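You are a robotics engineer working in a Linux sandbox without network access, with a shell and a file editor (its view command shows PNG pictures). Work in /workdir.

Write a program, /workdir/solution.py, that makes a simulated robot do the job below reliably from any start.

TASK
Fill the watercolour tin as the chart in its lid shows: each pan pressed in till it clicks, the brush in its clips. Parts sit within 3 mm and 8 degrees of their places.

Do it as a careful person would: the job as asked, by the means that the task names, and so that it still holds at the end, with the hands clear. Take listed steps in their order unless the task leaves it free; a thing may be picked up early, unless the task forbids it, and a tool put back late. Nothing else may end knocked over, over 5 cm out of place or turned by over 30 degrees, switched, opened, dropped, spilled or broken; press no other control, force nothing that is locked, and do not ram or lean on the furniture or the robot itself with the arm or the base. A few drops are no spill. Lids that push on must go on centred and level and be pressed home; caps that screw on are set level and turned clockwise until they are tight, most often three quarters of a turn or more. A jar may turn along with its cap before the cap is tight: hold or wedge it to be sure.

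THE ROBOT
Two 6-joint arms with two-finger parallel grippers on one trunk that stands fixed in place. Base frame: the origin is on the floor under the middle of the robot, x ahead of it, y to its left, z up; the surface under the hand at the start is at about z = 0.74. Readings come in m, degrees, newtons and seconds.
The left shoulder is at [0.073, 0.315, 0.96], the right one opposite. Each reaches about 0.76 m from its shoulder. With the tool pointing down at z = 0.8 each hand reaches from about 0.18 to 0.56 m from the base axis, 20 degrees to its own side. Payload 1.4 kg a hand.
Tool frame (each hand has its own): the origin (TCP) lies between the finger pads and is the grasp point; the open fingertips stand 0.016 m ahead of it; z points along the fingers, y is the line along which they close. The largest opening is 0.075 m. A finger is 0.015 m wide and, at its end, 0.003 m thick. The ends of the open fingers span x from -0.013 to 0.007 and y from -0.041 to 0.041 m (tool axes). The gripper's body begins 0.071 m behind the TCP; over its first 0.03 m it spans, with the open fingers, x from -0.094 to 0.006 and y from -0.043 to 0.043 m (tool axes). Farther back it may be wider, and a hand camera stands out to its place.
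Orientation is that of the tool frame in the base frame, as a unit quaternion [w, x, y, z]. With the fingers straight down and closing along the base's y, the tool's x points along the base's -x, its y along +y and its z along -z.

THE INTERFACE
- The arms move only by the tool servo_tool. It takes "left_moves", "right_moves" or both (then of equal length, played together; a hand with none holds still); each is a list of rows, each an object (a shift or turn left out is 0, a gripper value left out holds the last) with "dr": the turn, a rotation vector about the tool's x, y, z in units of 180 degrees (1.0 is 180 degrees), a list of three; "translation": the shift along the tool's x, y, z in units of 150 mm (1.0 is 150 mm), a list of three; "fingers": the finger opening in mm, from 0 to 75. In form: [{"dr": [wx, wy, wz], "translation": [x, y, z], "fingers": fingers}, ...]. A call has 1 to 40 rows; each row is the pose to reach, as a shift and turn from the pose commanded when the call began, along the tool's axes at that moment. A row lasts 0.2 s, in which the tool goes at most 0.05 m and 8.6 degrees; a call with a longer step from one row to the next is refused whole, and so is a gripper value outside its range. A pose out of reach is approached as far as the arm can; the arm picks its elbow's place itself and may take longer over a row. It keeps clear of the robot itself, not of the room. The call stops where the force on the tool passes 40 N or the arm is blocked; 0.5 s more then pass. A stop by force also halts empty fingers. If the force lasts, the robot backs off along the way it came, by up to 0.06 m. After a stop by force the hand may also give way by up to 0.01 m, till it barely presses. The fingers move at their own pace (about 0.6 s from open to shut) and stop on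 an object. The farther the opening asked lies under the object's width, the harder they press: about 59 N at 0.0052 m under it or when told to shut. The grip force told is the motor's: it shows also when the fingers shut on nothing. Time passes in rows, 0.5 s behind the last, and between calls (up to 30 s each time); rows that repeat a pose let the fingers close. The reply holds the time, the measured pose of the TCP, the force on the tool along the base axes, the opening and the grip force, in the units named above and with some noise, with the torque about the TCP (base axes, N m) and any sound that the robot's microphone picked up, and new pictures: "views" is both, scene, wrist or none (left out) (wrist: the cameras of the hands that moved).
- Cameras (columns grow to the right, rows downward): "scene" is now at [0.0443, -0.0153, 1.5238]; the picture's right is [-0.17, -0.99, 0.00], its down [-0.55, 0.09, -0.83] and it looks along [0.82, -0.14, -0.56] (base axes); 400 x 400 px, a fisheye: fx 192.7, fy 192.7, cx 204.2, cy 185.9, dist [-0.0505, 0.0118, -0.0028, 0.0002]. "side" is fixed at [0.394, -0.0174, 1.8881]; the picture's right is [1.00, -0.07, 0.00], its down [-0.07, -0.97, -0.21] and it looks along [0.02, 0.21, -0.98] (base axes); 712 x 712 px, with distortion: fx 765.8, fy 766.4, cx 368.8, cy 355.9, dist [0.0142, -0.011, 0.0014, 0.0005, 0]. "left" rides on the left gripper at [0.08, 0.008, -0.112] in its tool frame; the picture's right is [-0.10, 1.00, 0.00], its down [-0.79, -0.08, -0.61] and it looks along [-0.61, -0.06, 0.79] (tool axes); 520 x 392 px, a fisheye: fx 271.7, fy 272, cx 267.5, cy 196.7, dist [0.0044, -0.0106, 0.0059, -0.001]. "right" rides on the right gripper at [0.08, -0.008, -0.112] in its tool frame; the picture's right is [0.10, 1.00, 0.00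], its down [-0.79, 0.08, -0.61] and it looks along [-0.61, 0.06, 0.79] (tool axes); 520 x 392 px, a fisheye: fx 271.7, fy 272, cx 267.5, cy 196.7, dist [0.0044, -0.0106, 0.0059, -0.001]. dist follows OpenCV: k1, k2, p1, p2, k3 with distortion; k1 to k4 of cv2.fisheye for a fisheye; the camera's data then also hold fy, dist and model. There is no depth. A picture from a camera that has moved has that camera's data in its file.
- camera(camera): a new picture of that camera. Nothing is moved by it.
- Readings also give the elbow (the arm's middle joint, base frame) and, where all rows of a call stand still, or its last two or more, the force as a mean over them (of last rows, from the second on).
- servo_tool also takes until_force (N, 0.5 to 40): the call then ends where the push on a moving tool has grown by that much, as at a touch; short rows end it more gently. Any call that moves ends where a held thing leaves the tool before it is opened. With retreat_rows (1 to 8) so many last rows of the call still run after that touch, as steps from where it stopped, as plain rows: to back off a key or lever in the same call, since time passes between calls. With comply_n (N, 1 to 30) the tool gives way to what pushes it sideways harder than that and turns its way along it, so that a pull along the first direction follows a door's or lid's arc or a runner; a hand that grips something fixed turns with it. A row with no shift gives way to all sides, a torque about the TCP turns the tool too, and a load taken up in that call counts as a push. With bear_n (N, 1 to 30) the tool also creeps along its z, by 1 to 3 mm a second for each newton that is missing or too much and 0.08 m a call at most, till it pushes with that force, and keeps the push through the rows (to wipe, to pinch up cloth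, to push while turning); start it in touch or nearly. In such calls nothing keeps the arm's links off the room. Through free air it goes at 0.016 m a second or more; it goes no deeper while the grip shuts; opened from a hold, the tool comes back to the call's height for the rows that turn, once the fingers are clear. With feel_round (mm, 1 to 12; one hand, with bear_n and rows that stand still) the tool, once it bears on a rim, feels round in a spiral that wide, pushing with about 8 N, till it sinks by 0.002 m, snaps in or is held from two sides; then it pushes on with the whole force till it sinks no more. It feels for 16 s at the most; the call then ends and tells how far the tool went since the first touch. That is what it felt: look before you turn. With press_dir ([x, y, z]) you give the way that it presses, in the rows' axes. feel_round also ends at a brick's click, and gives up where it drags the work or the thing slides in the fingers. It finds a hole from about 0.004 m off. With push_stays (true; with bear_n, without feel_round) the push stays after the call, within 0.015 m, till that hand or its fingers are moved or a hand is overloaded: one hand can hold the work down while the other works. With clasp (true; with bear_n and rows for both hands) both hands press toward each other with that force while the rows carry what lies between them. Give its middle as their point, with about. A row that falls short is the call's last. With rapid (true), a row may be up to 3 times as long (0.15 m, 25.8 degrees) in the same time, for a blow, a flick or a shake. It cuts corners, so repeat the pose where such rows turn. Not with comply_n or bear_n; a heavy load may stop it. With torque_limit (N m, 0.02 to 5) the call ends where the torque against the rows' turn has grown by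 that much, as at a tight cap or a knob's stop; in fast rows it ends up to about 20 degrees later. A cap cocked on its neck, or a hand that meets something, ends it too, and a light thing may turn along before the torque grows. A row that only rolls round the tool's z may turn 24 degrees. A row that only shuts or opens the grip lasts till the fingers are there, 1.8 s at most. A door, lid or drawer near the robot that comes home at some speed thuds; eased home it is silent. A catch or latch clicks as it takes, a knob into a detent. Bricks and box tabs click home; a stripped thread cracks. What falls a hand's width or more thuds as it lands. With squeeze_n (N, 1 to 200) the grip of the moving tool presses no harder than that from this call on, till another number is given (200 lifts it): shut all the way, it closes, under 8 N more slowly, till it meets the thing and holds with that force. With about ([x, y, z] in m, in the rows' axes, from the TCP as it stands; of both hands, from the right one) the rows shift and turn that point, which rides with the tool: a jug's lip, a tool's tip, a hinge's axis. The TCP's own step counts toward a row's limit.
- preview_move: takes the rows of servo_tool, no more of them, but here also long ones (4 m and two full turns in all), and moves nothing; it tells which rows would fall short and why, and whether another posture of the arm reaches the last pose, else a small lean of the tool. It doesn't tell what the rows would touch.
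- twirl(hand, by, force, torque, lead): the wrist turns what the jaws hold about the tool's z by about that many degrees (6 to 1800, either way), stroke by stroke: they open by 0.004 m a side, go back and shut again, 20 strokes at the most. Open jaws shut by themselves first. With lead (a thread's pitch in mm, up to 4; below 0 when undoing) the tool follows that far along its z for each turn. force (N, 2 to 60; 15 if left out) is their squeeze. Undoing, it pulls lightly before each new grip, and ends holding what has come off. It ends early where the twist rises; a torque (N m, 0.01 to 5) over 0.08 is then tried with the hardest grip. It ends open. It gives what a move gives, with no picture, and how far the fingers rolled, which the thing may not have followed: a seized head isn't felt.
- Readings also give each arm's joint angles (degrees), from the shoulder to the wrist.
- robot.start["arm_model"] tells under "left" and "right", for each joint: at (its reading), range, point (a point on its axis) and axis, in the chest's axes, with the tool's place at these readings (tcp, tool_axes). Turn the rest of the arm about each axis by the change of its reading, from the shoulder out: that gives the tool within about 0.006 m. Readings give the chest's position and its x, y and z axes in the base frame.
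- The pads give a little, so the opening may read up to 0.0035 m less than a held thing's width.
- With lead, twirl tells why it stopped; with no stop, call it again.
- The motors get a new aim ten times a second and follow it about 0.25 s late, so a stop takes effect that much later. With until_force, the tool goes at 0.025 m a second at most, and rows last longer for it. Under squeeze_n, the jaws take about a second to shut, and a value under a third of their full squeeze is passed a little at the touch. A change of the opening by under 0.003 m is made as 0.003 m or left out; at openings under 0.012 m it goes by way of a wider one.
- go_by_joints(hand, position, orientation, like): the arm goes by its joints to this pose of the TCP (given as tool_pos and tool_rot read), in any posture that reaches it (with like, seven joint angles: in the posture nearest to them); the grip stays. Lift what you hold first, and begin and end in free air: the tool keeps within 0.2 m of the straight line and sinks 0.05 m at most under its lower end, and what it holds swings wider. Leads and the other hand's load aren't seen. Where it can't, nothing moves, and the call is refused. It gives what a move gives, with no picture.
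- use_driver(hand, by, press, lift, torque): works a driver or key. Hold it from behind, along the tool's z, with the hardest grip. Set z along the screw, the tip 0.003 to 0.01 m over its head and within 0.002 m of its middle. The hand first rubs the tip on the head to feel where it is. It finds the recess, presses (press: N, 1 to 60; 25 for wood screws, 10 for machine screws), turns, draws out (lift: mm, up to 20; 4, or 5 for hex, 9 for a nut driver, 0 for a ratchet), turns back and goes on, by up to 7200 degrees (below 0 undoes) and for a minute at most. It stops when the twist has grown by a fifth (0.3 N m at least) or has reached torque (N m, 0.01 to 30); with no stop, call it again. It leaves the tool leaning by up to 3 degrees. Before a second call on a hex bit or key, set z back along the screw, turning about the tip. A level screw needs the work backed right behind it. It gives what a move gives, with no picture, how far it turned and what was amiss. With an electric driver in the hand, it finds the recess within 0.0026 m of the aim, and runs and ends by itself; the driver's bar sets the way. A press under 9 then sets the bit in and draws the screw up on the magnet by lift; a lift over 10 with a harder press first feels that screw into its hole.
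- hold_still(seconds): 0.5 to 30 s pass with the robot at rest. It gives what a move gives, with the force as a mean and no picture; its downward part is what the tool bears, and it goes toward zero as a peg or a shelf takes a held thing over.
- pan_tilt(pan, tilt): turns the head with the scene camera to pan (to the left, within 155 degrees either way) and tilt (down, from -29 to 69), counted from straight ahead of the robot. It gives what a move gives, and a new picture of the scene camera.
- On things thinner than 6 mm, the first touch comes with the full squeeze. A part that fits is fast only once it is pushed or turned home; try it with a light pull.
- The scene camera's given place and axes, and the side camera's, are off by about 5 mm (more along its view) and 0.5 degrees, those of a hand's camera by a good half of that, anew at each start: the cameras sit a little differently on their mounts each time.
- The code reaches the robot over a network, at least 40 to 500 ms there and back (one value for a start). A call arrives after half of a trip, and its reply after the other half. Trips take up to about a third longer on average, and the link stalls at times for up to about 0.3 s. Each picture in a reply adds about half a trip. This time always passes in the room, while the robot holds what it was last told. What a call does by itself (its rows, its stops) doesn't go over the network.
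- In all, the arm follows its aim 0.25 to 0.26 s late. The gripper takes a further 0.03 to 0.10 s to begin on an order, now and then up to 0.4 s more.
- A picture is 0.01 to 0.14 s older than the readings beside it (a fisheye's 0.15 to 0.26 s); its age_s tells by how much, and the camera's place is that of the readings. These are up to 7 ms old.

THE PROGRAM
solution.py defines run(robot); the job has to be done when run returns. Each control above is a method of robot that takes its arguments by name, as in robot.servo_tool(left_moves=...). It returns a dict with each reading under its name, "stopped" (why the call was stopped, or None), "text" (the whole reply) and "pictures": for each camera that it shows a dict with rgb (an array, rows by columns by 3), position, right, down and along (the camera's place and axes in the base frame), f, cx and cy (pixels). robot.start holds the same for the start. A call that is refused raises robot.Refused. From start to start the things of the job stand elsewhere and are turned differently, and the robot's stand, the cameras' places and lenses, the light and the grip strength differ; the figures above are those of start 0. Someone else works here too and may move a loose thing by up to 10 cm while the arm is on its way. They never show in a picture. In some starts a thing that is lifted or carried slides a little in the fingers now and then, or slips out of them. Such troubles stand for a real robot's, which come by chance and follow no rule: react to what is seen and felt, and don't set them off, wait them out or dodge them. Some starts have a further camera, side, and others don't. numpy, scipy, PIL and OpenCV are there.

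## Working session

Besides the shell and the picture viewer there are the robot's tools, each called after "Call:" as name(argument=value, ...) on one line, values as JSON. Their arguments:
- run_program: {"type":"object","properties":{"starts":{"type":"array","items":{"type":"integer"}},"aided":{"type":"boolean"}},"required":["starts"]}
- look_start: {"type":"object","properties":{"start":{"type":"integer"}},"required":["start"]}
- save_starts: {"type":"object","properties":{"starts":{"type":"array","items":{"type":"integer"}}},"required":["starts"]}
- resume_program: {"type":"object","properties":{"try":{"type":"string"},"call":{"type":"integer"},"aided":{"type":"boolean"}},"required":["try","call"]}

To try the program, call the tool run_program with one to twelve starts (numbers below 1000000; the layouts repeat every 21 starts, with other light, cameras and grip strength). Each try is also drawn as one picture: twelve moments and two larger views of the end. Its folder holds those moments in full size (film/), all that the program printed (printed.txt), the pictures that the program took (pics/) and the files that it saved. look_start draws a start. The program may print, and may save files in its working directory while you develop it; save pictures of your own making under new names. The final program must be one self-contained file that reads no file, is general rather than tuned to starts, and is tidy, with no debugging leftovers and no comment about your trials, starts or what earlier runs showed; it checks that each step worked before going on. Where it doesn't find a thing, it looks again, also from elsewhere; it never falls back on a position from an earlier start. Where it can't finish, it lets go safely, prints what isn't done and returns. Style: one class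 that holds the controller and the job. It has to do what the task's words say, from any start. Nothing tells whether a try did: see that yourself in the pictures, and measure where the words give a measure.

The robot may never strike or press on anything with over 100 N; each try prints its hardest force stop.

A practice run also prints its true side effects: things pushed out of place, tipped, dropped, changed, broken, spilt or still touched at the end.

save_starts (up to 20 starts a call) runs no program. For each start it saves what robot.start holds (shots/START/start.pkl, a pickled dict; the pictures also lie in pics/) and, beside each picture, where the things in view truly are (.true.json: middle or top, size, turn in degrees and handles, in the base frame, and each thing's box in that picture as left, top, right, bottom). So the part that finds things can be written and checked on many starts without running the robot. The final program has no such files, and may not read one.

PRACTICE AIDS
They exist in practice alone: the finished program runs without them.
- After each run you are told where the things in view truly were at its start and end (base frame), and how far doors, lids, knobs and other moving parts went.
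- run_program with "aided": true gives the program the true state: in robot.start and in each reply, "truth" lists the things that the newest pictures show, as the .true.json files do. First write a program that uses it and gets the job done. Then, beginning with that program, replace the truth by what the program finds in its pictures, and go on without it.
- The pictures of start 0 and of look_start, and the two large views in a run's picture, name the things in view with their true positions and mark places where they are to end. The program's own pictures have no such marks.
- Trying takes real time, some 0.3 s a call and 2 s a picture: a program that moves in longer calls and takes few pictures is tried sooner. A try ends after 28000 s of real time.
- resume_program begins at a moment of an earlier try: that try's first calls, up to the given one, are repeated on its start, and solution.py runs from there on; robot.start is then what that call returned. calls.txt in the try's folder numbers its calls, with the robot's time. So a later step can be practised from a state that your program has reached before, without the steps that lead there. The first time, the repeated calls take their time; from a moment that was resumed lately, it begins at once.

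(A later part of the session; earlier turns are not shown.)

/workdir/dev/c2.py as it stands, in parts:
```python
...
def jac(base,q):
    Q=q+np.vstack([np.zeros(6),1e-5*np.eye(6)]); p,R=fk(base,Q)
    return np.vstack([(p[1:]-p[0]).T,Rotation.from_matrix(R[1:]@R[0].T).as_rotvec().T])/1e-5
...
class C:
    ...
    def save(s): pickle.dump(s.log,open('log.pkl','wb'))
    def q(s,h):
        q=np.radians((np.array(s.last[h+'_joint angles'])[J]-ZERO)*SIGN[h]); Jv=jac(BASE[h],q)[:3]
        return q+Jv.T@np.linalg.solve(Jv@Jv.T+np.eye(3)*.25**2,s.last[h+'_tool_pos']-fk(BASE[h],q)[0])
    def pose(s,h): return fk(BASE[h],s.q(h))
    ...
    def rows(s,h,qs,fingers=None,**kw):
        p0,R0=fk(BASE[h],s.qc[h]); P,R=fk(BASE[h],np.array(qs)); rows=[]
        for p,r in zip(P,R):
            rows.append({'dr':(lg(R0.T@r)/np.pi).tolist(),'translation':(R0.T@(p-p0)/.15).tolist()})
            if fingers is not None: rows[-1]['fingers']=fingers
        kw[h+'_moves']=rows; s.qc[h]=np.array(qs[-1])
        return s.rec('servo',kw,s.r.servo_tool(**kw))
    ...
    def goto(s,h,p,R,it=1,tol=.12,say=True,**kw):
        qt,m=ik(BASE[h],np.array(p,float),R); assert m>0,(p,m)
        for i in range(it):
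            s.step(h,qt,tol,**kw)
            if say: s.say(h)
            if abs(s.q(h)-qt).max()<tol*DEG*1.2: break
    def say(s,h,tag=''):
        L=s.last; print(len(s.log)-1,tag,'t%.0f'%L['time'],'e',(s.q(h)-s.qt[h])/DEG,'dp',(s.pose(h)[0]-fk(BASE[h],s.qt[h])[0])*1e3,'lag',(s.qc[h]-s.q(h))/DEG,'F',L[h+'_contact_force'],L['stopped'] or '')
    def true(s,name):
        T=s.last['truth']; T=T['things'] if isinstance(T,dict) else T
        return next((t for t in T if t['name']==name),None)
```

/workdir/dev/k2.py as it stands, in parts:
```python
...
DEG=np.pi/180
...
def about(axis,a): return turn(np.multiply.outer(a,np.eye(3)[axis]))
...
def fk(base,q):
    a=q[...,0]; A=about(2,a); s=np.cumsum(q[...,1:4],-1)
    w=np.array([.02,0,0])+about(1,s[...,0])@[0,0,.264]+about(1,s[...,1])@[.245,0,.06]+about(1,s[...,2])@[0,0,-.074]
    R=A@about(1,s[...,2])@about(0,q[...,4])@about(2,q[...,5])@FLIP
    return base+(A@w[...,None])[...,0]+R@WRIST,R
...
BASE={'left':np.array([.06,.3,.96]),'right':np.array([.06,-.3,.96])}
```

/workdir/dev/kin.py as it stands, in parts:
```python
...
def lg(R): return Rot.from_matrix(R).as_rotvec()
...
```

View /workdir/dev/m1.png

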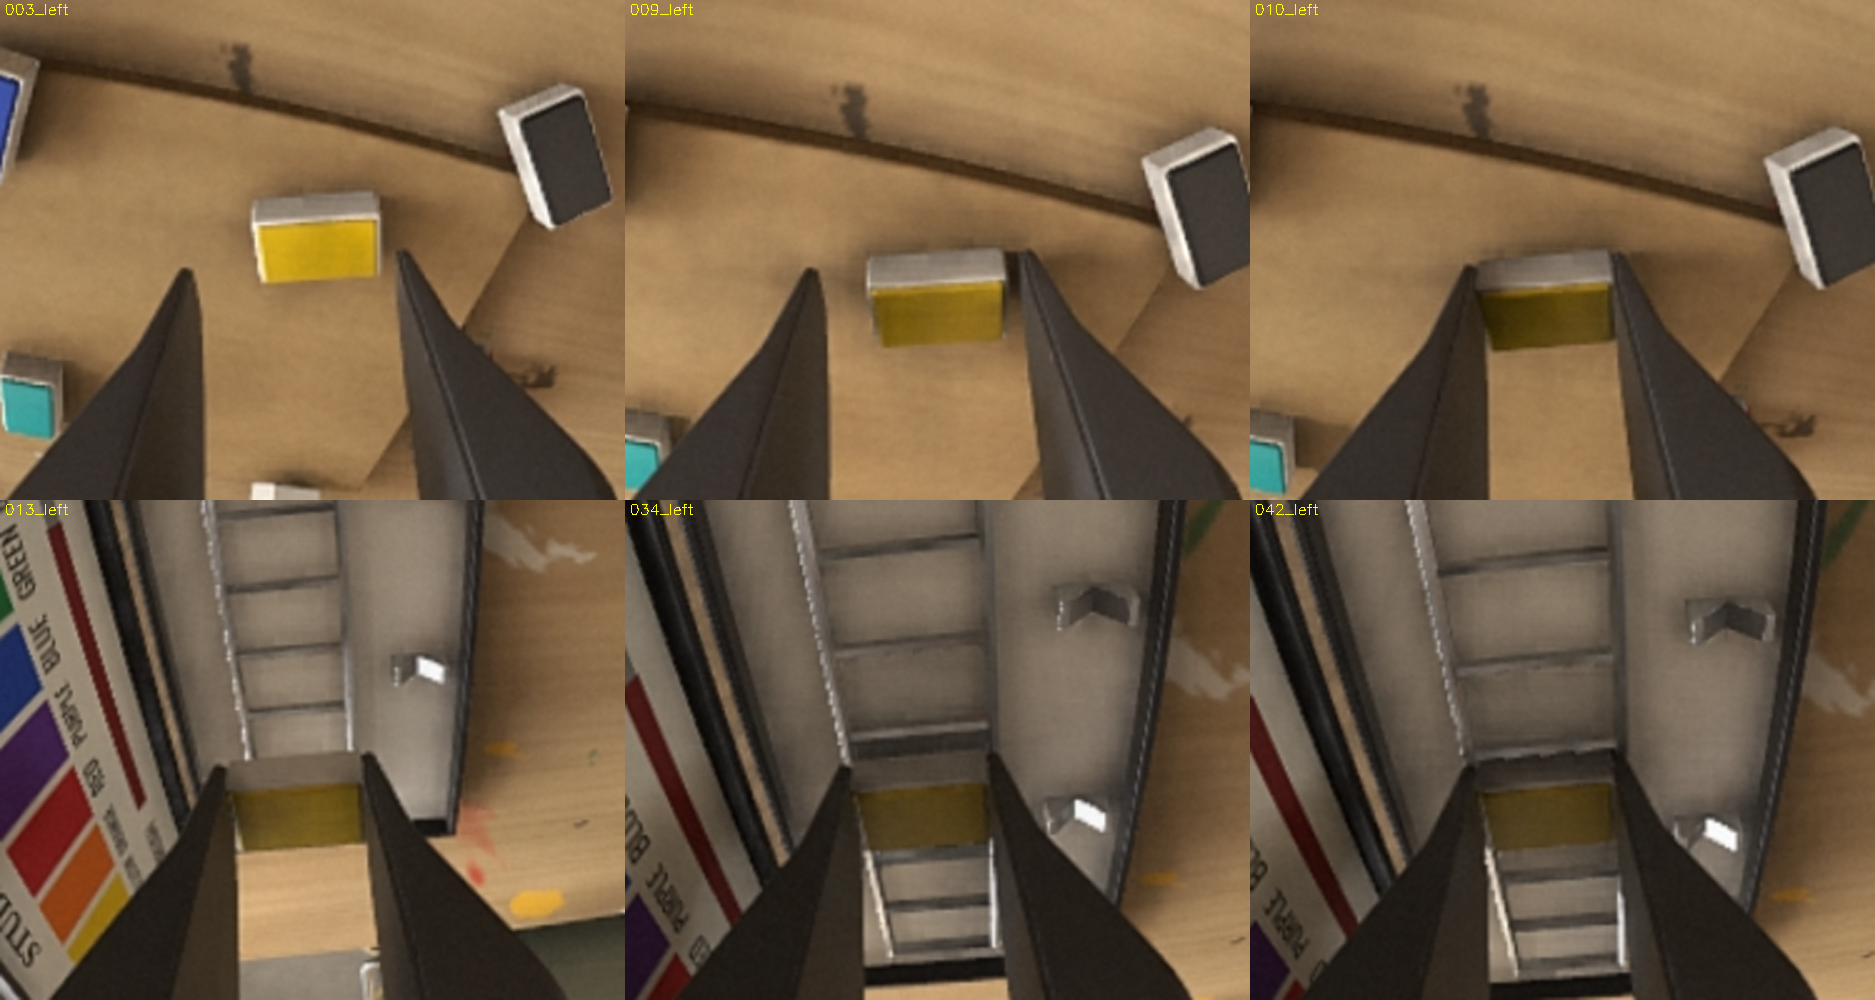

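```bash
cd /workdir; export OMP_NUM_THREADS=1; cat > dev/an6.py <<'E'
import sys; sys.path.insert(0,'dev')
from c2 import *
L=pickle.load(open('runs/009_start26/log.pkl','rb')); h='left'
class R: start=L[0][2]
g=C(R); A=[];B=[]
for n,kw,r in L[2:]:
    g.last=r; q=g.q(h); A.append(r['qc'][h]-q); B.append(jac(BASE[h],q).T@np.r_[r.get(h+'_mean force',r[h+'_contact_force']),r[h+'_moment']])
A=np.array(A);B=np.array(B)
for j in range(6):
    c=np.polyfit(A[:,j],B[:,j],1); print(j,c,np.std(np.polyval(c,A[:,j])-B[:,j]).round(3))
E
python3 dev/an6.py; cp runs/009_start26/log.pkl dev/log009.pkl
cat > solution.py <<'E'
import sys
sys.path.insert(0,'/workdir/dev')
from c2 import *
def run(robot):
    g=C(robot); h='left'
    L=pickle.load(open('/workdir/dev/log009.pkl','rb')); g.qc=L[35][2]['qc']; g.qt[h]=q0=g.q(h); c0=g.qc[h].copy(); base=set(L[35][2])
    K=np.array([80,80,80,10,10,10.]); Jv=jac(BASE[h],q0)[:3]
    try:
        for F in (1,2,3,4,6,8,10,12,14,16,19,22,25,28,32):
            r=g.rows(h,[c0+Jv.T@[0,0,-F]/K]*3); g.say(h,'F%d'%F); t=g.true('gamboge pan'); tin=g.true('watercolour tin')
            print('   ',t['centre'],t['yaw'],t['tilt'],t['foot_top_z'],tin['centre'],tin['yaw'],{k:r[k] for k in r if k not in base})
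        r=g.rows(h,[c0]*3,views='wrist'); g.say(h)
        r=g.rows(h,[c0]*3,fingers=38,views='wrist'); g.say(h); print(g.true('gamboge pan'))
        p,R=g.pose(h); g.goto(h,p+[0,0,.04],R,views='wrist'); print(g.true('gamboge pan'))
    finally:
        g.save()
E
```

```text
0 [-16.63   0.03] 0.092
1 [-2.1   0.05] 0.527
2 [-62.41   0.12] 0.484
3 [18.14  0.3 ] 0.613
4 [-4.16  0.03] 0.044
5 [-1.94 -0.02] 0.075
```

Call:
resume_program(try="runs/009_start26", call=35, aided=true)

```text
start 26: the program crashed; ended at 66 s after 16 calls; force stops 0; side effects: wc tin is still touched; wc pan yellow is still touched; picture: runs/010_start26/film.png
truly, at the start (base frame, m): watercolour tin middle [0.44, 0.035, 0.746], turned 176.0 degrees; travel brush middle [0.426, -0.17, 0.762], turned -90.0 degrees; gamboge pan middle [0.443, 0.281, 0.754], turned 19.0 degrees; cadmium pan middle [0.574, -0.105, 0.75], turned 157.0 degrees; crimson pan middle [0.495, 0.345, 0.749], turned -54.0 degrees; mauve pan middle [0.579, -0.23, 0.749], turned -5.0 degrees; cobalt pan middle [0.424, 0.197, 0.754], turned 78.0 degrees; viridian pan middle [0.569, 0.301, 0.753], turned 85.0 degrees; umber pan middle [0.473, -0.227, 0.754], turned -42.0 degrees; lampblack pan middle [0.406, 0.33, 0.751], turned 127.0 degrees; pan board middle [0.489, 0.257, 0.744], turned -91.0 degrees; turquoise pan middle [0.526, 0.206, 0.754], turned -91.0 degrees; watercolour tin lid middle [0.435, -0.036, 0.795], turned to 112.0 degrees (shut 0.0, open 112.0); brush board middle [0.488, -0.17, 0.751], turned -90.0 degrees; rose pan middle [0.518, -0.151, 0.754], turned -90.0 degrees
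truly, at the end (base frame, m): watercolour tin middle [0.44, 0.034, 0.746], turned 176.0 degrees; travel brush middle [0.426, -0.17, 0.762], turned -90.0 degrees; gamboge pan middle [0.45, 0.026, 0.753], turned -3.0 degrees; cadmium pan middle [0.574, -0.105, 0.75], turned 157.0 degrees; crimson pan middle [0.495, 0.345, 0.749], turned -54.0 degrees; mauve pan middle [0.579, -0.23, 0.749], turned -5.0 degrees; cobalt pan middle [0.424, 0.197, 0.754], turned 78.0 degrees; viridian pan middle [0.569, 0.301, 0.753], turned 85.0 degrees; umber pan middle [0.473, -0.227, 0.754], turned -42.0 degrees; lampblack pan middle [0.406, 0.33, 0.751], turned 127.0 degrees; watercolour tin lid middle [0.435, -0.036, 0.795], turned to 112.0 degrees (shut 0.0, open 112.0); rose pan middle [0.518, -0.151, 0.754], turned -90.0 degrees; turquoise pan middle [0.526, 0.206, 0.754], turned -91.0 degrees; brush board middle [0.488, -0.17, 0.751], turned -90.0 degrees; pan board middle [0.489, 0.257, 0.744], turned -91.0 degrees; etching paper middle [0.77, 0.19, 0.85], its own corners [[0.695, 0.095, 0.85], [0.845, 0.095, 0.85], [0.845, 0.285, 0.85], [0.695, 0.285, 0.85]], 100% lying open
truly, parts that move: watercolour tin lid turns from 0 (shut) to 112 (open) degrees: 112 at the start, 112 to 112 on the way, 112 at the end
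 {}
9 F14 t59 e [ 0.02  0.48 -0.07 -0.01  0.01 -0.  ] dp [-0.78  0.8  -3.48] lag [-0.15  5.78  2.44  0.19  0.94 -0.51] F [-1.4, 1.6, 15.4] 
    [0.45, 0.026, 0.753] -3.0 2 [0.746, 0.759] [0.44, 0.035, 0.746] 176.0 {}
10 F16 t60 e [-0.04  0.55 -0.09 -0.01  0.09  0.  ] dp [-1.1   0.71 -4.04] lag [-0.09  6.35  2.79  0.27  0.98 -0.53] F [-2.9, 1.5, 17.9] 
    [0.45, 0.026, 0.753] -3.0 2 [0.746, 0.759] [0.44, 0.035, 0.746] 176.0 {}
11 F19 t61 e [-0.01  0.64 -0.02 -0.04  0.1   0.01] dp [-1.43  1.24 -5.01] lag [-0.12  7.24  3.24  0.43  1.14 -0.55] F [1.5, -1.4, 21.5] 
    [0.45, 0.026, 0.753] -3.0 2 [0.746, 0.759] [0.44, 0.035, 0.746] 176.0 {}
12 F22 t63 e [-0.06  0.74  0.04 -0.09  0.01 -0.  ] dp [-2.21  1.   -6.02] lag [-0.07  8.11  3.7   0.61  1.39 -0.57] F [0.0, 0.3, 24.0] 
    [0.45, 0.026, 0.753] -3.0 2 [0.746, 0.759] [0.44, 0.035, 0.746] 176.0 {}
13 F25 t64 e [-0.06  0.84  0.22 -0.1   0.01 -0.  ] dp [-3.35  1.83 -7.51] lag [-0.07  8.99  4.03  0.75  1.56 -0.59] F [0.1, 0.6, 26.6] 
    [0.45, 0.026, 0.753] -3.0 2 [0.746, 0.759] [0.44, 0.035, 0.746] 176.0 {}
14 F28 t65 e [-0.15  1.43  0.22 -0.1   0.02 -0.  ] dp [ -5.46   2.49 -12.14] lag [ 0.02  9.37  4.54  0.88  1.73 -0.61] F [-0.7, 1.0, 27.6] 
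    [0.45, 0.026, 0.753] -3.0 2 [0.746, 0.759] [0.44, 0.035, 0.746] 176.0 {}
15 F32 t66 e [ 0.05  0.15 -0.09  0.08 -0.08 -0.  ] dp [-0.14  0.35 -0.84] lag [-0.18 11.95  5.53  0.88  2.05 -0.65] F [-0.6, 1.3, 7.8] stopped in row 3 (left hand): the arm was blocked (hand on something outside); the commanded pose is now the measured one
    [0.45, 0.026, 0.753] -3.0 2 [0.746, 0.759] [0.44, 0.034, 0.746] 176.0 {'stops so far': 1, 'stopped in row 3 (left hand)': 'the arm was blocked (hand on something outside); the commanded pose is now the measured one'}
Traceback (most recent call last):
  File "solution.py", line 12, in run
    r=g.rows(h,[c0]*3,views='wrist'); g.say(h)
  File "/workdir/dev/c2.py", line 32, in rows
    return s.rec('servo',kw,s.r.servo_tool(**kw))
                            ~~~~~~~~~~~~~~^^^^^^
Refused: row 1 steps farther than a row can; nothing moved
```

```bash
cd /workdir; cut -c1-250 runs/010_start26/printed.txt | head -18
```

```text
1 F1 t50 e [ 0.02  0.05 -0.06  0.02  0.01 -0.  ] dp [ 0.23  0.11 -0.12] lag [-0.15  1.99  0.2  -0.41  0.2  -0.41] F [-0.7, 1.1, 2.8] 
    [0.45, 0.025, 0.753] -3.0 2 [0.747, 0.76] [0.44, 0.035, 0.746] 176.0 {}
2 F2 t51 e [ 0.04  0.12  0.01 -0.    0.01 -0.  ] dp [-0.15  0.53 -0.96] lag [-0.17  2.25  0.3  -0.35  0.25 -0.41] F [-2.2, 2.3, 4.3] 
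    [0.45, 0.026, 0.753] -3.0 2 [0.746, 0.759] [0.44, 0.035, 0.746] 176.0 {}
3 F3 t52 e [-0.05  0.13  0.01 -0.01  0.12 -0.  ] dp [-0.4   0.23 -1.1 ] lag [-0.08  2.55  0.48 -0.3   0.2  -0.42] F [-1.7, 2.7, 6.4] 
    [0.45, 0.026, 0.753] -3.0 2 [0.746, 0.759] [0.44, 0.035, 0.746] 176.0 {}
4 F4 t53 e [ 0.03  0.18 -0.05  0.01  0.01 -0.  ] dp [-0.11  0.42 -1.22] lag [-0.16  2.83  0.7  -0.27  0.37 -0.43] F [-1.6, 1.1, 6.6] 
    [0.45, 0.026, 0.753] -3.0 2 [0.746, 0.759] [0.44, 0.035, 0.746] 176.0 {}
5 F6 t54 e [ 0.02  0.26 -0.06  0.01  0.01 -0.  ] dp [-0.3   0.45 -1.77] lag [-0.15  3.4   1.06 -0.18  0.49 -0.45] F [-2.1, 2.7, 8.8] 
    [0.45, 0.026, 0.753] -3.0 2 [0.746, 0.759] [0.44, 0.035, 0.746] 176.0 {}
6 F8 t56 e [-0.    0.33 -0.08  0.    0.1  -0.  ] dp [-0.38  0.6  -2.33] lag [-0.13  3.98  1.42 -0.09  0.51 -0.46] F [-1.4, 1.5, 11.4] 
    [0.45, 0.026, 0.753] -3.0 2 [0.746, 0.759] [0.44, 0.035, 0.746] 176.0 {}
7 F10 t57 e [-0.02  0.35 -0.09 -0.01  0.1   0.  ] dp [-0.42  0.47 -2.45] lag [-0.11  4.61  1.77  0.01  0.63 -0.48] F [1.7, -1.0, 13.1] 
    [0.45, 0.026, 0.753] -3.0 2 [0.746, 0.759] [0.44, 0.035, 0.746] 176.0 {}
8 F12 t58 e [-0.06  0.43 -0.1  -0.01  0.12 -0.  ] dp [-0.71  0.36 -3.  ] lag [-0.07  5.18  2.12  0.1   0.72 -0.49] F [1.2, -0.5, 15.4] 
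    [0.45, 0.026, 0.753] -3.0 2 [0.746, 0.759] [0.44, 0.035, 0.746] 176.0 {}
9 F14 t59 e [ 0.02  0.48 -0.07 -0.01  0.01 -0.  ] dp [-0.78  0.8  -3.48] lag [-0.15  5.78  2.44  0.19  0.94 -0.51] F [-1.4, 1.6, 15.4] 
    [0.45, 0.026, 0.753] -3.0 2 [0.746, 0.759] [0.44, 0.035, 0.746] 176.0 {}
```

View /workdir/runs/010_start26/film.png

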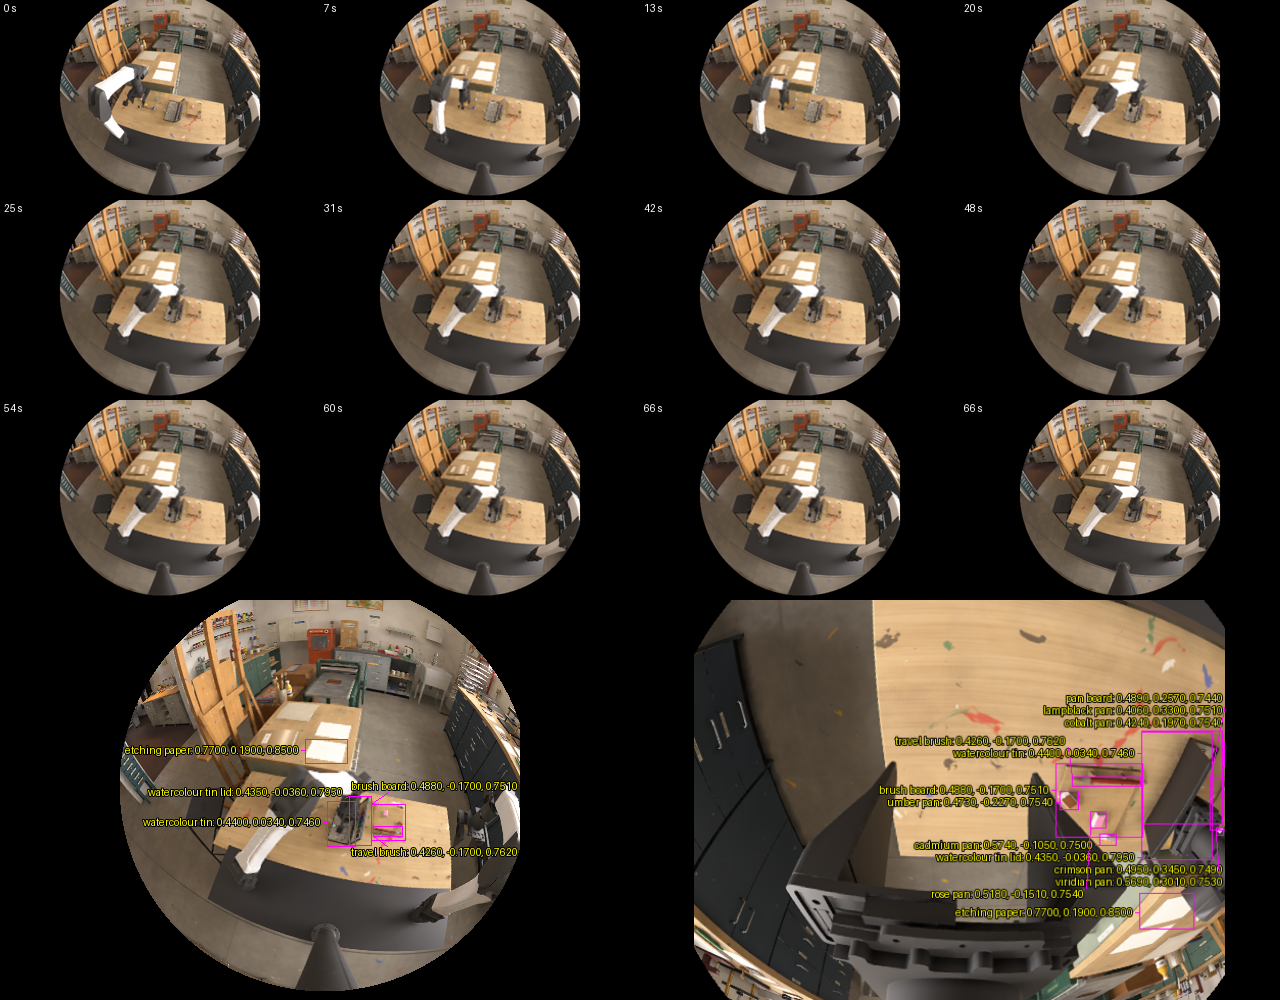

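```bash
cd /workdir; ls runs/010_start26/film runs/002_start1 runs/002_start1/*; python3 -c "
import json
print(json.load(open('shots/26/pics/000_side.true.json')).keys())
print(json.load(open('start0/pics/000_side.json')))"; python3 -c "
import pickle
L=pickle.load(open('runs/010_start26/log.pkl','rb'))
print(L[3][2]['text'][:1500])"
```

```text
runs/002_start1:
pics

runs/002_start1/pics:
000_left.json
000_left.png
000_right.json
000_right.png
000_scene.json
000_scene.png
000_side.json
000_side.png

runs/010_start26/film:
00_0s.png
01_7s.png
02_13s.png
03_20s.png
04_25s.png
05_31s.png
06_42s.png
07_48s.png
08_54s.png
09_60s.png
10_66s.png
11_66s.png
dict_keys(['time_s', 'things'])
{'position': [0.394, -0.0174, 1.8881], 'right': [0.9973, -0.0734, 0.0], 'down': [-0.0718, -0.9746, -0.2122], 'along': [0.0156, 0.2117, -0.9772], 'f': 765.8, 'cx': 368.8, 'cy': 355.9, 'fy': 766.4, 'dist': [0.0142, -0.011, 0.0014, 0.0005, 0], 'model': 'radial', 'age_s': 0.089}
time: 51.9
left_tool_pos: [0.439, 0.0171, 0.7675]
left_tool_rot: [0.098, 0.016, 0.995, -0.015]
left_contact_force: [-1.7, 2.7, 6.4]
left_mean force: [-1.4, 1.77, 5.76]
left_moment: [-0.11, 0.01, 0.05]
left_finger_gap: 0.0289
left_finger_force: 57.6
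left_joint angles: [35.6, 54.5, 0.0, 73.0, 42.2, 94.9, 33.2]
left_elbow: [0.251, 0.163, 1.1132]
right_tool_pos: [0.2915, -0.4088, 0.98]
right_tool_rot: [-0.014, 0.005, 1.0, 0.003]
right_contact_force: [-0.5, 0.3, -0.9]
right_mean force: [-0.13, 0.17, -0.16]
right_moment: [-0.02, 0.01, 0.01]
right_finger_gap: 0.0751
right_finger_force: 0.1
right_joint angles: [-21.5, 6.7, 0.0, 97.8, 77.1, 90.3, -20.8]
right_elbow: [0.1071, -0.319, 1.2221]
left joints allow a turn about the tool's z of: [150.0, -80.0]
chest position: [-0.0001, -0.0002, 0.96]
chest axes: [[1.0, 0.0, 0.0001], [0.0, 1.0, 0.0], [-0.0001, 0.0, 1.0]]
head pan, tilt: [13.9, 51.9]
```

```bash
cd /workdir; cat > solution.py <<'E'
import sys
sys.path.insert(0,'/workdir/dev')
from c2 import *
def run(robot):
    g=C(robot); h='left'
    L=pickle.load(open('/workdir/dev/log009.pkl','rb')); g.qc=L[28][2]['qc']; g.qt[h]=q0=g.q(h); base=set(L[35][2])
    K=np.array([80,80,80,10,10,10.]); Jv=jac(BASE[h],q0)[:3]; p0,R=g.pose(h); Rt=about(2,176*DEG); print(p0*1e3)
    try:
        for dx,dy in [(0,0),(0,1),(0,2),(0,3),(0,-1),(0,-2),(0,-3),(1,0),(2,0),(3,0),(-1,0),(-2,0),(-3,0),(10,0),(0,7)]:
            p=p0+Rt@[dx*1e-3,dy*1e-3,0]
            g.goto(h,p+[0,0,.006],R,say=False); g.goto(h,p-[0,0,.003],R,it=4,say=False)
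            for k in range(1,5):
                g.goto(h,p-[0,0,.003+.002*k],R,say=False)
                if g.pose(h)[0][2]>p[2]-.003-.002*k+.0012: break
            r=g.rows(h,[g.qc[h]+Jv.T@[0,0,-4]/K]*3,views='wrist'); g.lag[h]=C(robot).lag[h]
            t=g.true('gamboge pan'); tin=g.true('watercolour tin')
            print(len(g.log)-1,(dx,dy),k,Rt.T@(g.pose(h)[0]-p0)*1e3,r['left_mean force'],t['centre'],t['yaw'],t['tilt'],t['foot_top_z'],tin['centre'][:2],tin['yaw'],{k:r[k] for k in r if k not in base})
            g.goto(h,p+[0,0,.006],R,say=False)
    finally:
        g.save()
E
```

```text
(no output)
```

Call:
resume_program(try="runs/009_start26", call=28, aided=true)

```text
start 26: the program crashed; ended at 58 s after 16 calls; force stops 0; side effects: wc tin is still touched; wc pan yellow is still touched; picture: runs/011_start26/film.png
truly, at the start (base frame, m): watercolour tin middle [0.44, 0.035, 0.746], turned 176.0 degrees; travel brush middle [0.426, -0.17, 0.762], turned -90.0 degrees; gamboge pan middle [0.443, 0.281, 0.754], turned 19.0 degrees; cadmium pan middle [0.574, -0.105, 0.75], turned 157.0 degrees; crimson pan middle [0.495, 0.345, 0.749], turned -54.0 degrees; mauve pan middle [0.579, -0.23, 0.749], turned -5.0 degrees; cobalt pan middle [0.424, 0.197, 0.754], turned 78.0 degrees; viridian pan middle [0.569, 0.301, 0.753], turned 85.0 degrees; umber pan middle [0.473, -0.227, 0.754], turned -42.0 degrees; lampblack pan middle [0.406, 0.33, 0.751], turned 127.0 degrees; pan board middle [0.489, 0.257, 0.744], turned -91.0 degrees; turquoise pan middle [0.526, 0.206, 0.754], turned -91.0 degrees; watercolour tin lid middle [0.435, -0.036, 0.795], turned to 112.0 degrees (shut 0.0, open 112.0); brush board middle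 [0.488, -0.17, 0.751], turned -90.0 degrees; rose pan middle [0.518, -0.151, 0.754], turned -90.0 degrees
truly, at the end (base frame, m): watercolour tin middle [0.44, 0.035, 0.746], turned 176.0 degrees; travel brush middle [0.426, -0.17, 0.762], turned -90.0 degrees; gamboge pan middle [0.449, 0.026, 0.753], turned -3.0 degrees; cadmium pan middle [0.574, -0.105, 0.75], turned 157.0 degrees; crimson pan middle [0.495, 0.345, 0.749], turned -54.0 degrees; mauve pan middle [0.579, -0.23, 0.749], turned -5.0 degrees; cobalt pan middle [0.424, 0.197, 0.754], turned 78.0 degrees; viridian pan middle [0.569, 0.301, 0.753], turned 85.0 degrees; umber pan middle [0.473, -0.227, 0.754], turned -42.0 degrees; lampblack pan middle [0.406, 0.33, 0.751], turned 127.0 degrees; watercolour tin lid middle [0.435, -0.036, 0.795], turned to 112.0 degrees (shut 0.0, open 112.0); rose pan middle [0.518, -0.151, 0.754], turned -90.0 degrees; turquoise pan middle [0.526, 0.206, 0.754], turned -91.0 degrees; brush board middle [0.488, -0.17, 0.751], turned -90.0 degrees; pan board middle [0.489, 0.257, 0.744], turned -91.0 degrees; etching paper middle [0.77, 0.19, 0.85], its own corners [[0.695, 0.095, 0.85], [0.845, 0.095, 0.85], [0.845, 0.285, 0.85], [0.695, 0.285, 0.85]], 100% lying open
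truly, parts that move: watercolour tin lid turns from 0 (shut) to 112 (open) degrees: 112 at the start, 112 to 112 on the way, 112 at the end
[439.64  16.7  776.42]
7 (0, 0) 1 [ 1.5  -0.84 -6.81] [1.26, -0.28, 2.02] [0.448, 0.026, 0.754] -3.0 2 [0.748, 0.761] [0.44, 0.035] 176.0 {}
15 (0, 1) 1 [ 0.53 -0.22 -8.82] [-0.08, 0.72, 4.63] [0.449, 0.026, 0.753] -3.0 2 [0.746, 0.759] [0.44, 0.035] 176.0 {}
Traceback (most recent call last):
  File "solution.py", line 18, in run
    g.goto(h,p+[0,0,.006],R,say=False)
    ~~~~~~^^^^^^^^^^^^^^^^^^^^^^^^^^^^
  File "/workdir/dev/c2.py", line 47, in goto
    s.step(h,qt,tol,**kw)
    ~~~~~~^^^^^^^^^^^^^^^
  File "/workdir/dev/c2.py", line 37, in step
    rep=s.rows(h,[s.qc[h]]*0+([q0] if n>1 else [])+[q0+(qc-q0)*i/n for i in range(1,n+1)]+[qc]*hold,**kw); s.qt[h]=qt
  File "/workdir/dev/c2.py", line 32, in rows
    return s.rec('servo',kw,s.r.servo_tool(**kw))
                            ~~~~~~~~~~~~~~^^^^^^
Refused: row 1 steps farther than a row can; nothing moved
```

```bash
cd /workdir; python3 - <<'E'
s=open('dev/c2.py').read()
s=s.replace("""        p0,R0=fk(BASE[h],s.qc[h]); P,R=fk(BASE[h],np.array(qs)); rows=[]
""","""        Q=[s.qc[h]]
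        for q in qs:
            a=Q[-1]; (p0,p1),(R0,R1)=fk(BASE[h],np.array([a,q])); n=int(max(np.linalg.norm(p1-p0)/.043,np.linalg.norm(lg(R0.T@R1))/DEG/7.6))+1
            Q+=[a+(q-a)*i/n for i in range(1,n+1)]
        p0,R0=fk(BASE[h],s.qc[h]); P,R=fk(BASE[h],np.array(Q[1:])); rows=[]
""")
open('dev/c2.py','w').write(s)
s=open('solution.py').read()
s=s.replace("+.0012: break","+.0018: break").replace("[0,0,-4]","[0,0,-7]")
open('solution.py','w').write(s)
E
```

```text
(no output)
```

Call:
resume_program(try="runs/009_start26", call=28, aided=true)

```text
start 26: the program ran to its end; ended at 210 s after 139 calls; force stops 0; side effects: wc pan yellow is still touched; picture: runs/012_start26/film.png
truly, at the start (base frame, m): watercolour tin middle [0.44, 0.035, 0.746], turned 176.0 degrees; travel brush middle [0.426, -0.17, 0.762], turned -90.0 degrees; gamboge pan middle [0.443, 0.281, 0.754], turned 19.0 degrees; cadmium pan middle [0.574, -0.105, 0.75], turned 157.0 degrees; crimson pan middle [0.495, 0.345, 0.749], turned -54.0 degrees; mauve pan middle [0.579, -0.23, 0.749], turned -5.0 degrees; cobalt pan middle [0.424, 0.197, 0.754], turned 78.0 degrees; viridian pan middle [0.569, 0.301, 0.753], turned 85.0 degrees; umber pan middle [0.473, -0.227, 0.754], turned -42.0 degrees; lampblack pan middle [0.406, 0.33, 0.751], turned 127.0 degrees; pan board middle [0.489, 0.257, 0.744], turned -91.0 degrees; turquoise pan middle [0.526, 0.206, 0.754], turned -91.0 degrees; watercolour tin lid middle [0.435, -0.036, 0.795], turned to 112.0 degrees (shut 0.0, open 112.0); brush board middle [0.488, -0.17, 0.751], turned -90.0 degrees; rose pan middle [0.518, -0.151, 0.754], turned -90.0 degrees
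truly, at the end (base frame, m): watercolour tin middle [0.44, 0.034, 0.746], turned 176.0 degrees; travel brush middle [0.426, -0.17, 0.762], turned -90.0 degrees; gamboge pan middle [0.449, 0.019, 0.762], turned -3.0 degrees; cadmium pan middle [0.574, -0.105, 0.75], turned 157.0 degrees; crimson pan middle [0.495, 0.345, 0.749], turned -54.0 degrees; mauve pan middle [0.579, -0.23, 0.749], turned -5.0 degrees; cobalt pan middle [0.424, 0.197, 0.754], turned 78.0 degrees; viridian pan middle [0.569, 0.301, 0.753], turned 85.0 degrees; umber pan middle [0.473, -0.227, 0.754], turned -42.0 degrees; lampblack pan middle [0.406, 0.33, 0.751], turned 127.0 degrees; watercolour tin lid middle [0.435, -0.036, 0.795], turned to 112.0 degrees (shut 0.0, open 112.0); rose pan middle [0.518, -0.151, 0.754], turned -90.0 degrees; brush board middle [0.488, -0.17, 0.751], turned -90.0 degrees; turquoise pan middle [0.526, 0.206, 0.754], turned -91.0 degrees; pan board middle [0.489, 0.257, 0.744], turned -91.0 degrees; etching paper middle [0.77, 0.19, 0.85], its own corners [[0.695, 0.095, 0.85], [0.845, 0.095, 0.85], [0.845, 0.285, 0.85], [0.695, 0.285, 0.85]], 100% lying open
truly, parts that move: watercolour tin lid turns from 0 (shut) to 112 (open) degrees: 112 at the start, 112 to 112 on the way, 112 at the end
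[439.64  16.7  776.42]
10 (0, 0) 4 [  0.92  -0.   -10.23] [1.19, -0.45, 11.43] [0.45, 0.026, 0.753] -3.0 2 [0.746, 0.759] [0.44, 0.035] 176.0 {}
21 (0, 1) 4 [  0.75   0.65 -10.02] [-1.24, 1.97, 9.86] [0.45, 0.025, 0.753] -3.0 3 [0.746, 0.759] [0.44, 0.035] 176.0 {}
30 (0, 2) 3 [ 0.24  0.33 -9.08] [-4.81, 4.47, 7.39] [0.45, 0.025, 0.753] -3.0 3 [0.746, 0.76] [0.44, 0.034] 176.0 {}
38 (0, 3) 2 [-1.01  4.3  -7.18] [1.76, -0.55, 10.06] [0.451, 0.021, 0.755] -3.0 3 [0.749, 0.762] [0.44, 0.034] 176.0 {}
46 (0, -1) 2 [ 0.37 -1.25 -7.78] [0.35, 0.22, 4.72] [0.448, 0.025, 0.754] -3.0 2 [0.748, 0.761] [0.44, 0.034] 176.0 {}
57 (0, -2) 4 [-0.03 -2.18 -9.95] [-2.38, 1.79, 9.87] [0.449, 0.026, 0.753] -4.0 3 [0.746, 0.759] [0.44, 0.034] 176.0 {}
65 (0, -3) 2 [ 1.58 -3.94 -6.8 ] [1.61, -1.16, 9.4] [0.447, 0.027, 0.755] -3.0 2 [0.749, 0.762] [0.44, 0.034] 176.0 {}
74 (1, 0) 2 [ 0.8   0.   -8.77] [1.81, -0.68, 5.85] [0.449, 0.025, 0.753] -3.0 3 [0.746, 0.759] [0.44, 0.034] 176.0 {}
85 (2, 0) 4 [  1.15  -0.18 -10.01] [-1.86, 1.82, 9.06] [0.449, 0.025, 0.753] -3.0 3 [0.746, 0.759] [0.44, 0.034] 176.0 {}
94 (3, 0) 3 [ 1.32 -0.26 -9.62] [0.59, 0.28, 9.19] [0.449, 0.025, 0.753] -3.0 3 [0.746, 0.76] [0.44, 0.034] 176.0 {}
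104 (-1, 0) 3 [-0.62 -1.71 -9.83] [-4.38, 3.51, 8.99] [0.45, 0.025, 0.753] -3.0 2 [0.746, 0.759] [0.44, 0.034] 176.0 {}
112 (-2, 0) 1 [-0.07 -1.86 -7.36] [1.39, -1.72, 2.08] [0.449, 0.026, 0.754] -3.0 2 [0.747, 0.76] [0.44, 0.034] 176.0 {}
120 (-3, 0) 3 [-2.35  0.29 -8.1 ] [-0.89, 1.0, 10.25] [0.452, 0.024, 0.755] -3.0 3 [0.748, 0.761] [0.44, 0.034] 176.0 {}
130 (10, 0) 3 [ 9.85  0.75 -7.96] [-0.29, 0.74, 11.0] [0.441, 0.025, 0.755] -3.0 3 [0.749, 0.762] [0.44, 0.034] 176.0 {}
138 (0, 7) 1 [ 0.4   5.92 -6.86] [0.35, 0.16, 9.47] [0.449, 0.019, 0.755] -3.0 2 [0.749, 0.762] [0.44, 0.034] 176.0 {}
```

```bash
cd /workdir; python3 - <<'E'
import pickle,collections,numpy as np
np.set_printoptions(suppress=True,linewidth=220,precision=2)
for run in('009','010','011','012'):
    L=pickle.load(open(f'runs/{run}_start26/log.pkl','rb')); c=collections.Counter()
    for n,kw,r in L:
        for l in r['text'].split('\n'): c[l.split(':')[0]]+=1
    print(run,[k for k in c if not k.startswith(('left_','right_'))])
for i,(n,kw,r) in enumerate(L[:33]): print(i,np.array(r['left_tool_pos'])*1e3,r['left_contact_force'],r['left_finger_gap'])
E
P=runs/012_start26/pics; ls $P | grep png | tr '\n' ' '
```

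```text
009 ['time', 'chest position', 'chest axes', 'head pan, tilt', "left joints allow a turn about the tool's z of"]
010 ['time', "left joints allow a turn about the tool's z of", 'chest position', 'chest axes', 'head pan, tilt', 'stops so far', 'stopped in row 3 (left hand)']
011 ['time', "left joints allow a turn about the tool's z of", 'chest position', 'chest axes', 'head pan, tilt']
012 ['time', "left joints allow a turn about the tool's z of", 'chest position', 'chest axes', 'head pan, tilt']
0 [439.6  16.8 776.5] [2.1, -0.8, -0.2] 0.0289
1 [441.5  15.8 782.1] [2.1, -1.5, -1.9] 0.0289
2 [440.8  15.8 776.2] [0.7, 0.0, 1.5] 0.0289
3 [438.9  17.1 772.1] [0.0, -0.7, 2.3] 0.0289
4 [440.1  16.2 776.7] [-3.6, 3.3, 0.1] 0.0289
5 [439.1  16.9 773.2] [-0.9, -1.2, 1.4] 0.0289
6 [438.7  16.9 771.7] [-1.2, 1.5, 1.6] 0.0289
7 [438.2  17.3 769.4] [-1.3, 2.0, 1.6] 0.0289
8 [439.   17.  768.1] [-2.2, 2.0, 3.2] 0.0289
9 [439.3  16.9 767.6] [1.1, 0.6, 3.9] 0.0289
10 [438.8  16.8 766.1] [1.8, -0.3, 12.3] 0.0289
11 [442.3  15.8 783.1] [1.8, -0.1, -2.4] 0.0289
12 [437.5  17.1 780.9] [3.3, -3.2, -1.0] 0.0289
13 [442.7  14.9 778.8] [-0.3, 0.0, 1.8] 0.0289
14 [440.3  16.1 773.1] [-0.2, 0.4, 0.9] 0.0289
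15 [438.8  16.9 773.6] [-2.4, 0.9, 0.2] 0.0289
16 [439.1  16.8 773.6] [-3.9, 3.0, 0.8] 0.0289
17 [439.2  16.6 769.8] [-1.2, 1.1, 1.2] 0.0289
18 [439.7  16.3 770.1] [-0.2, 0.1, 0.6] 0.0289
19 [439.8  17.1 768. ] [1.2, 0.3, 4.6] 0.0289
20 [439.2  16.2 767.8] [-4.1, 3.8, 5.0] 0.0289
21 [438.8  16.1 766.4] [-0.9, 2.1, 11.6] 0.0289
22 [440.6  16.2 779.9] [0.9, 0.2, -2.2] 0.0289
23 [437.6  17.2 780.5] [1.5, 0.4, -1.6] 0.0289
24 [441.6  14.1 777.2] [0.7, 0.4, 1.1] 0.0289
25 [439.   15.7 769.5] [0.2, 0.5, 1.1] 0.0289
26 [440.3  15.3 773.6] [4.9, -3.4, -1.9] 0.0289
27 [440.8  14.  771.9] [0.3, 0.9, 1.0] 0.0289
28 [438.3  16.1 769.1] [2.0, -0.7, 3.3] 0.0289
29 [440.1  15.1 770.4] [-4.7, 5.0, 2.0] 0.0289
30 [439.5  16.4 767.3] [-6.1, 4.0, 8.1] 0.0289
31 [441.7  13.1 781.5] [1.0, -0.2, -2.0] 0.0289
32 [441.4  13.9 782.4] [5.9, -3.2, -1.0] 0.0289
036_left.png 048_left.png 061_left.png 072_left.png 081_left.png 091_left.png 104_left.png 114_left.png 125_left.png 137_left.png 148_left.png 159_left.png 168_left.png 177_left.png 188_left.png 197_left.png 
```

```bash
cd /workdir; cat > solution.py <<'E'
import sys
sys.path.insert(0,'/workdir/dev')
from c2 import *
def run(robot):
    g=C(robot); h='left'
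    L=pickle.load(open('/workdir/dev/log009.pkl','rb')); g.qc=L[35][2]['qc']; g.qt[h]=q0=g.q(h); base=set(L[35][2])
    K=np.array([80,80,80,10,10,10.]); Jv=jac(BASE[h],q0)[:3]; p0,R=g.pose(h)
    def tr(tag):
        r=g.last; t=g.true('gamboge pan'); tin=g.true('watercolour tin')
        print(len(g.log)-1,tag,(g.pose(h)[0]-p0)*1e3,r['left_contact_force'],t['centre'],t['yaw'],t['tilt'],t['foot_top_z'],tin['centre'][:2],tin['yaw'],{k:r[k] for k in r if k not in base})
    try:
        g.rows(h,[g.qc[h]]*3,fingers=38,views='wrist'); tr('open')
        g.goto(h,p0+[0,0,.02],R,say=False,views='wrist'); tr('up')
        g.goto(h,p0+[0.03,0,.03],R,say=False,views='wrist'); tr('look')
        g.goto(h,p0+[0,0,.02],R,say=False,fingers=6)
        g.goto(h,p0+[0,0,.012],R,it=3,say=False); tr('near')
        g.goto(h,p0+[0,0,.005],R,say=False,views='wrist'); tr('touch')
        c0=g.qc[h].copy()
        for F in (2,4,6,8,10,12,14,16,19,22,25,28):
            g.rows(h,[c0+Jv.T@[0,0,-F]/K]*3); tr(F)
            if g.last['stopped']: g.qc[h]=g.q(h); break
        g.goto(h,p0+[0,0,.02],R,say=False,fingers=50); tr('up')
        g.goto(h,p0+[0.03,0,.03],R,say=False,views='wrist'); tr('look')
    finally:
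        g.save()
E
```

```text
(no output)
```

Call:
resume_program(try="runs/009_start26", call=35, aided=true)

```text
start 26: the program ran to its end; ended at 80 s after 22 calls; force stops 0; side effects: none; picture: runs/013_start26/film.png
truly, at the start (base frame, m): watercolour tin middle [0.44, 0.035, 0.746], turned 176.0 degrees; travel brush middle [0.426, -0.17, 0.762], turned -90.0 degrees; gamboge pan middle [0.443, 0.281, 0.754], turned 19.0 degrees; cadmium pan middle [0.574, -0.105, 0.75], turned 157.0 degrees; crimson pan middle [0.495, 0.345, 0.749], turned -54.0 degrees; mauve pan middle [0.579, -0.23, 0.749], turned -5.0 degrees; cobalt pan middle [0.424, 0.197, 0.754], turned 78.0 degrees; viridian pan middle [0.569, 0.301, 0.753], turned 85.0 degrees; umber pan middle [0.473, -0.227, 0.754], turned -42.0 degrees; lampblack pan middle [0.406, 0.33, 0.751], turned 127.0 degrees; pan board middle [0.489, 0.257, 0.744], turned -91.0 degrees; turquoise pan middle [0.526, 0.206, 0.754], turned -91.0 degrees; watercolour tin lid middle [0.435, -0.036, 0.795], turned to 112.0 degrees (shut 0.0, open 112.0); brush board middle [0.488, -0.17, 0.751], turned -90.0 degrees; rose pan middle [0.518, -0.151, 0.754], turned -90.0 degrees
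truly, at the end (base frame, m): watercolour tin middle [0.44, 0.034, 0.746], turned 176.0 degrees; travel brush middle [0.426, -0.17, 0.762], turned -90.0 degrees; gamboge pan middle [0.45, 0.026, 0.751], turned -3.0 degrees; cadmium pan middle [0.574, -0.105, 0.75], turned 157.0 degrees; crimson pan middle [0.495, 0.345, 0.749], turned -54.0 degrees; mauve pan middle [0.579, -0.23, 0.749], turned -5.0 degrees; cobalt pan middle [0.424, 0.197, 0.754], turned 78.0 degrees; viridian pan middle [0.569, 0.301, 0.753], turned 85.0 degrees; umber pan middle [0.473, -0.227, 0.754], turned -42.0 degrees; lampblack pan middle [0.406, 0.33, 0.751], turned 127.0 degrees; watercolour tin lid middle [0.435, -0.036, 0.795], turned to 112.0 degrees (shut 0.0, open 112.0); rose pan middle [0.518, -0.151, 0.754], turned -90.0 degrees; turquoise pan middle [0.526, 0.206, 0.754], turned -91.0 degrees; brush board middle [0.488, -0.17, 0.751], turned -90.0 degrees; pan board middle [0.489, 0.257, 0.744], turned -91.0 degrees; etching paper middle [0.77, 0.19, 0.85], its own corners [[0.695, 0.095, 0.85], [0.845, 0.095, 0.85], [0.845, 0.285, 0.85], [0.695, 0.285, 0.85]], 100% lying open
truly, parts that move: watercolour tin lid turns from 0 (shut) to 112 (open) degrees: 112 at the start, 112 to 112 on the way, 112 at the end
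1 open [ 0.53 -0.05  0.97] [0.8, -0.6, 0.2] [0.45, 0.026, 0.751] -4.0 0 [0.745, 0.757] [0.44, 0.035] 176.0 {}
2 up [ 0.56 -0.14 18.36] [0.1, -0.1, -1.7] [0.45, 0.026, 0.751] -4.0 0 [0.745, 0.757] [0.44, 0.035] 176.0 {}
3 look [29.72 -1.52 34.53] [-6.1, 4.1, 0.1] [0.45, 0.026, 0.751] -4.0 0 [0.745, 0.757] [0.44, 0.035] 176.0 {}
7 near [ 0.13  0.12 11.51] [-0.3, -0.8, 1.7] [0.45, 0.026, 0.751] -4.0 0 [0.745, 0.757] [0.44, 0.035] 176.0 {}
8 touch [ 0.57 -0.13  6.62] [0.7, -0.3, 3.1] [0.45, 0.026, 0.751] -4.0 1 [0.745, 0.757] [0.44, 0.035] 176.0 {}
9 2 [0.4  0.03 6.22] [0.5, -0.2, 7.0] [0.45, 0.026, 0.751] -4.0 1 [0.745, 0.757] [0.44, 0.035] 176.0 {}
10 4 [ 0.17 -0.07  5.68] [-2.3, 2.4, 8.2] [0.45, 0.026, 0.751] -4.0 2 [0.745, 0.758] [0.44, 0.035] 176.0 {}
11 6 [-0.99  0.4   4.86] [0.8, -0.1, 12.9] [0.449, 0.026, 0.752] -4.0 9 [0.745, 0.76] [0.44, 0.035] 176.0 {}
12 8 [-1.51  0.12  4.52] [-0.4, 0.6, 13.7] [0.449, 0.026, 0.752] -4.0 9 [0.745, 0.76] [0.44, 0.035] 176.0 {}
13 10 [-1.62  0.07  4.06] [1.0, -1.4, 15.5] [0.449, 0.026, 0.752] -4.0 9 [0.745, 0.76] [0.44, 0.035] 176.0 {}
14 12 [-1.68  0.11  3.78] [2.1, -1.2, 17.7] [0.449, 0.026, 0.752] -4.0 10 [0.745, 0.76] [0.44, 0.035] 176.0 {}
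15 14 [-1.8   0.48  3.39] [0.8, -0.8, 18.2] [0.449, 0.026, 0.752] -4.0 10 [0.745, 0.76] [0.44, 0.035] 176.0 {}
16 16 [-1.94  0.34  2.77] [-0.2, 0.6, 20.2] [0.449, 0.026, 0.752] -4.0 10 [0.745, 0.76] [0.44, 0.035] 176.0 {}
17 19 [-2.13  0.6   2.12] [-2.7, 1.3, 22.7] [0.449, 0.026, 0.752] -4.0 9 [0.745, 0.76] [0.44, 0.035] 176.0 {}
18 22 [-3.86  1.47  0.2 ] [-0.5, 1.0, 24.6] [0.449, 0.026, 0.752] -4.0 10 [0.745, 0.76] [0.44, 0.035] 176.0 {}
19 25 [-4.07  2.18 -1.07] [-0.4, -0.1, 28.5] [0.449, 0.026, 0.752] -4.0 9 [0.745, 0.76] [0.44, 0.035] 176.0 {}
20 28 [-5.97  2.96 -5.46] [-0.1, -0.1, 29.7] [0.449, 0.026, 0.752] -4.0 10 [0.745, 0.76] [0.44, 0.035] 176.0 {}
21 up [-0.49  6.38 20.57] [-0.4, -0.7, -2.6] [0.45, 0.026, 0.751] -3.0 0 [0.745, 0.757] [0.44, 0.034] 176.0 {}
22 look [32.18 -0.43 27.4 ] [-5.5, 3.8, 0.4] [0.45, 0.026, 0.751] -3.0 0 [0.745, 0.757] [0.44, 0.034] 176.0 {}
```

```bash
cd /workdir; sed -i 's/g.goto(h,p0+\[0,0,.02\],R,say=False,fingers=6)/p0=p0+[.006,0,0]; g.goto(h,p0+[0,0,.02],R,say=False,fingers=6)/; s/for F in (2,4,6,8,10,12,14,16,19,22,25,28)/for F in (1,2,3,4,6,8,10,12,14,16,19,22)/' solution.py; sed -i "s/g.rows(h,\[g.qc\[h\]\]\*3,fingers=38,views='wrist')/g.rows(h,[g.qc[h]]*3,fingers=38)/" solution.py
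```

```text
(no output)
```

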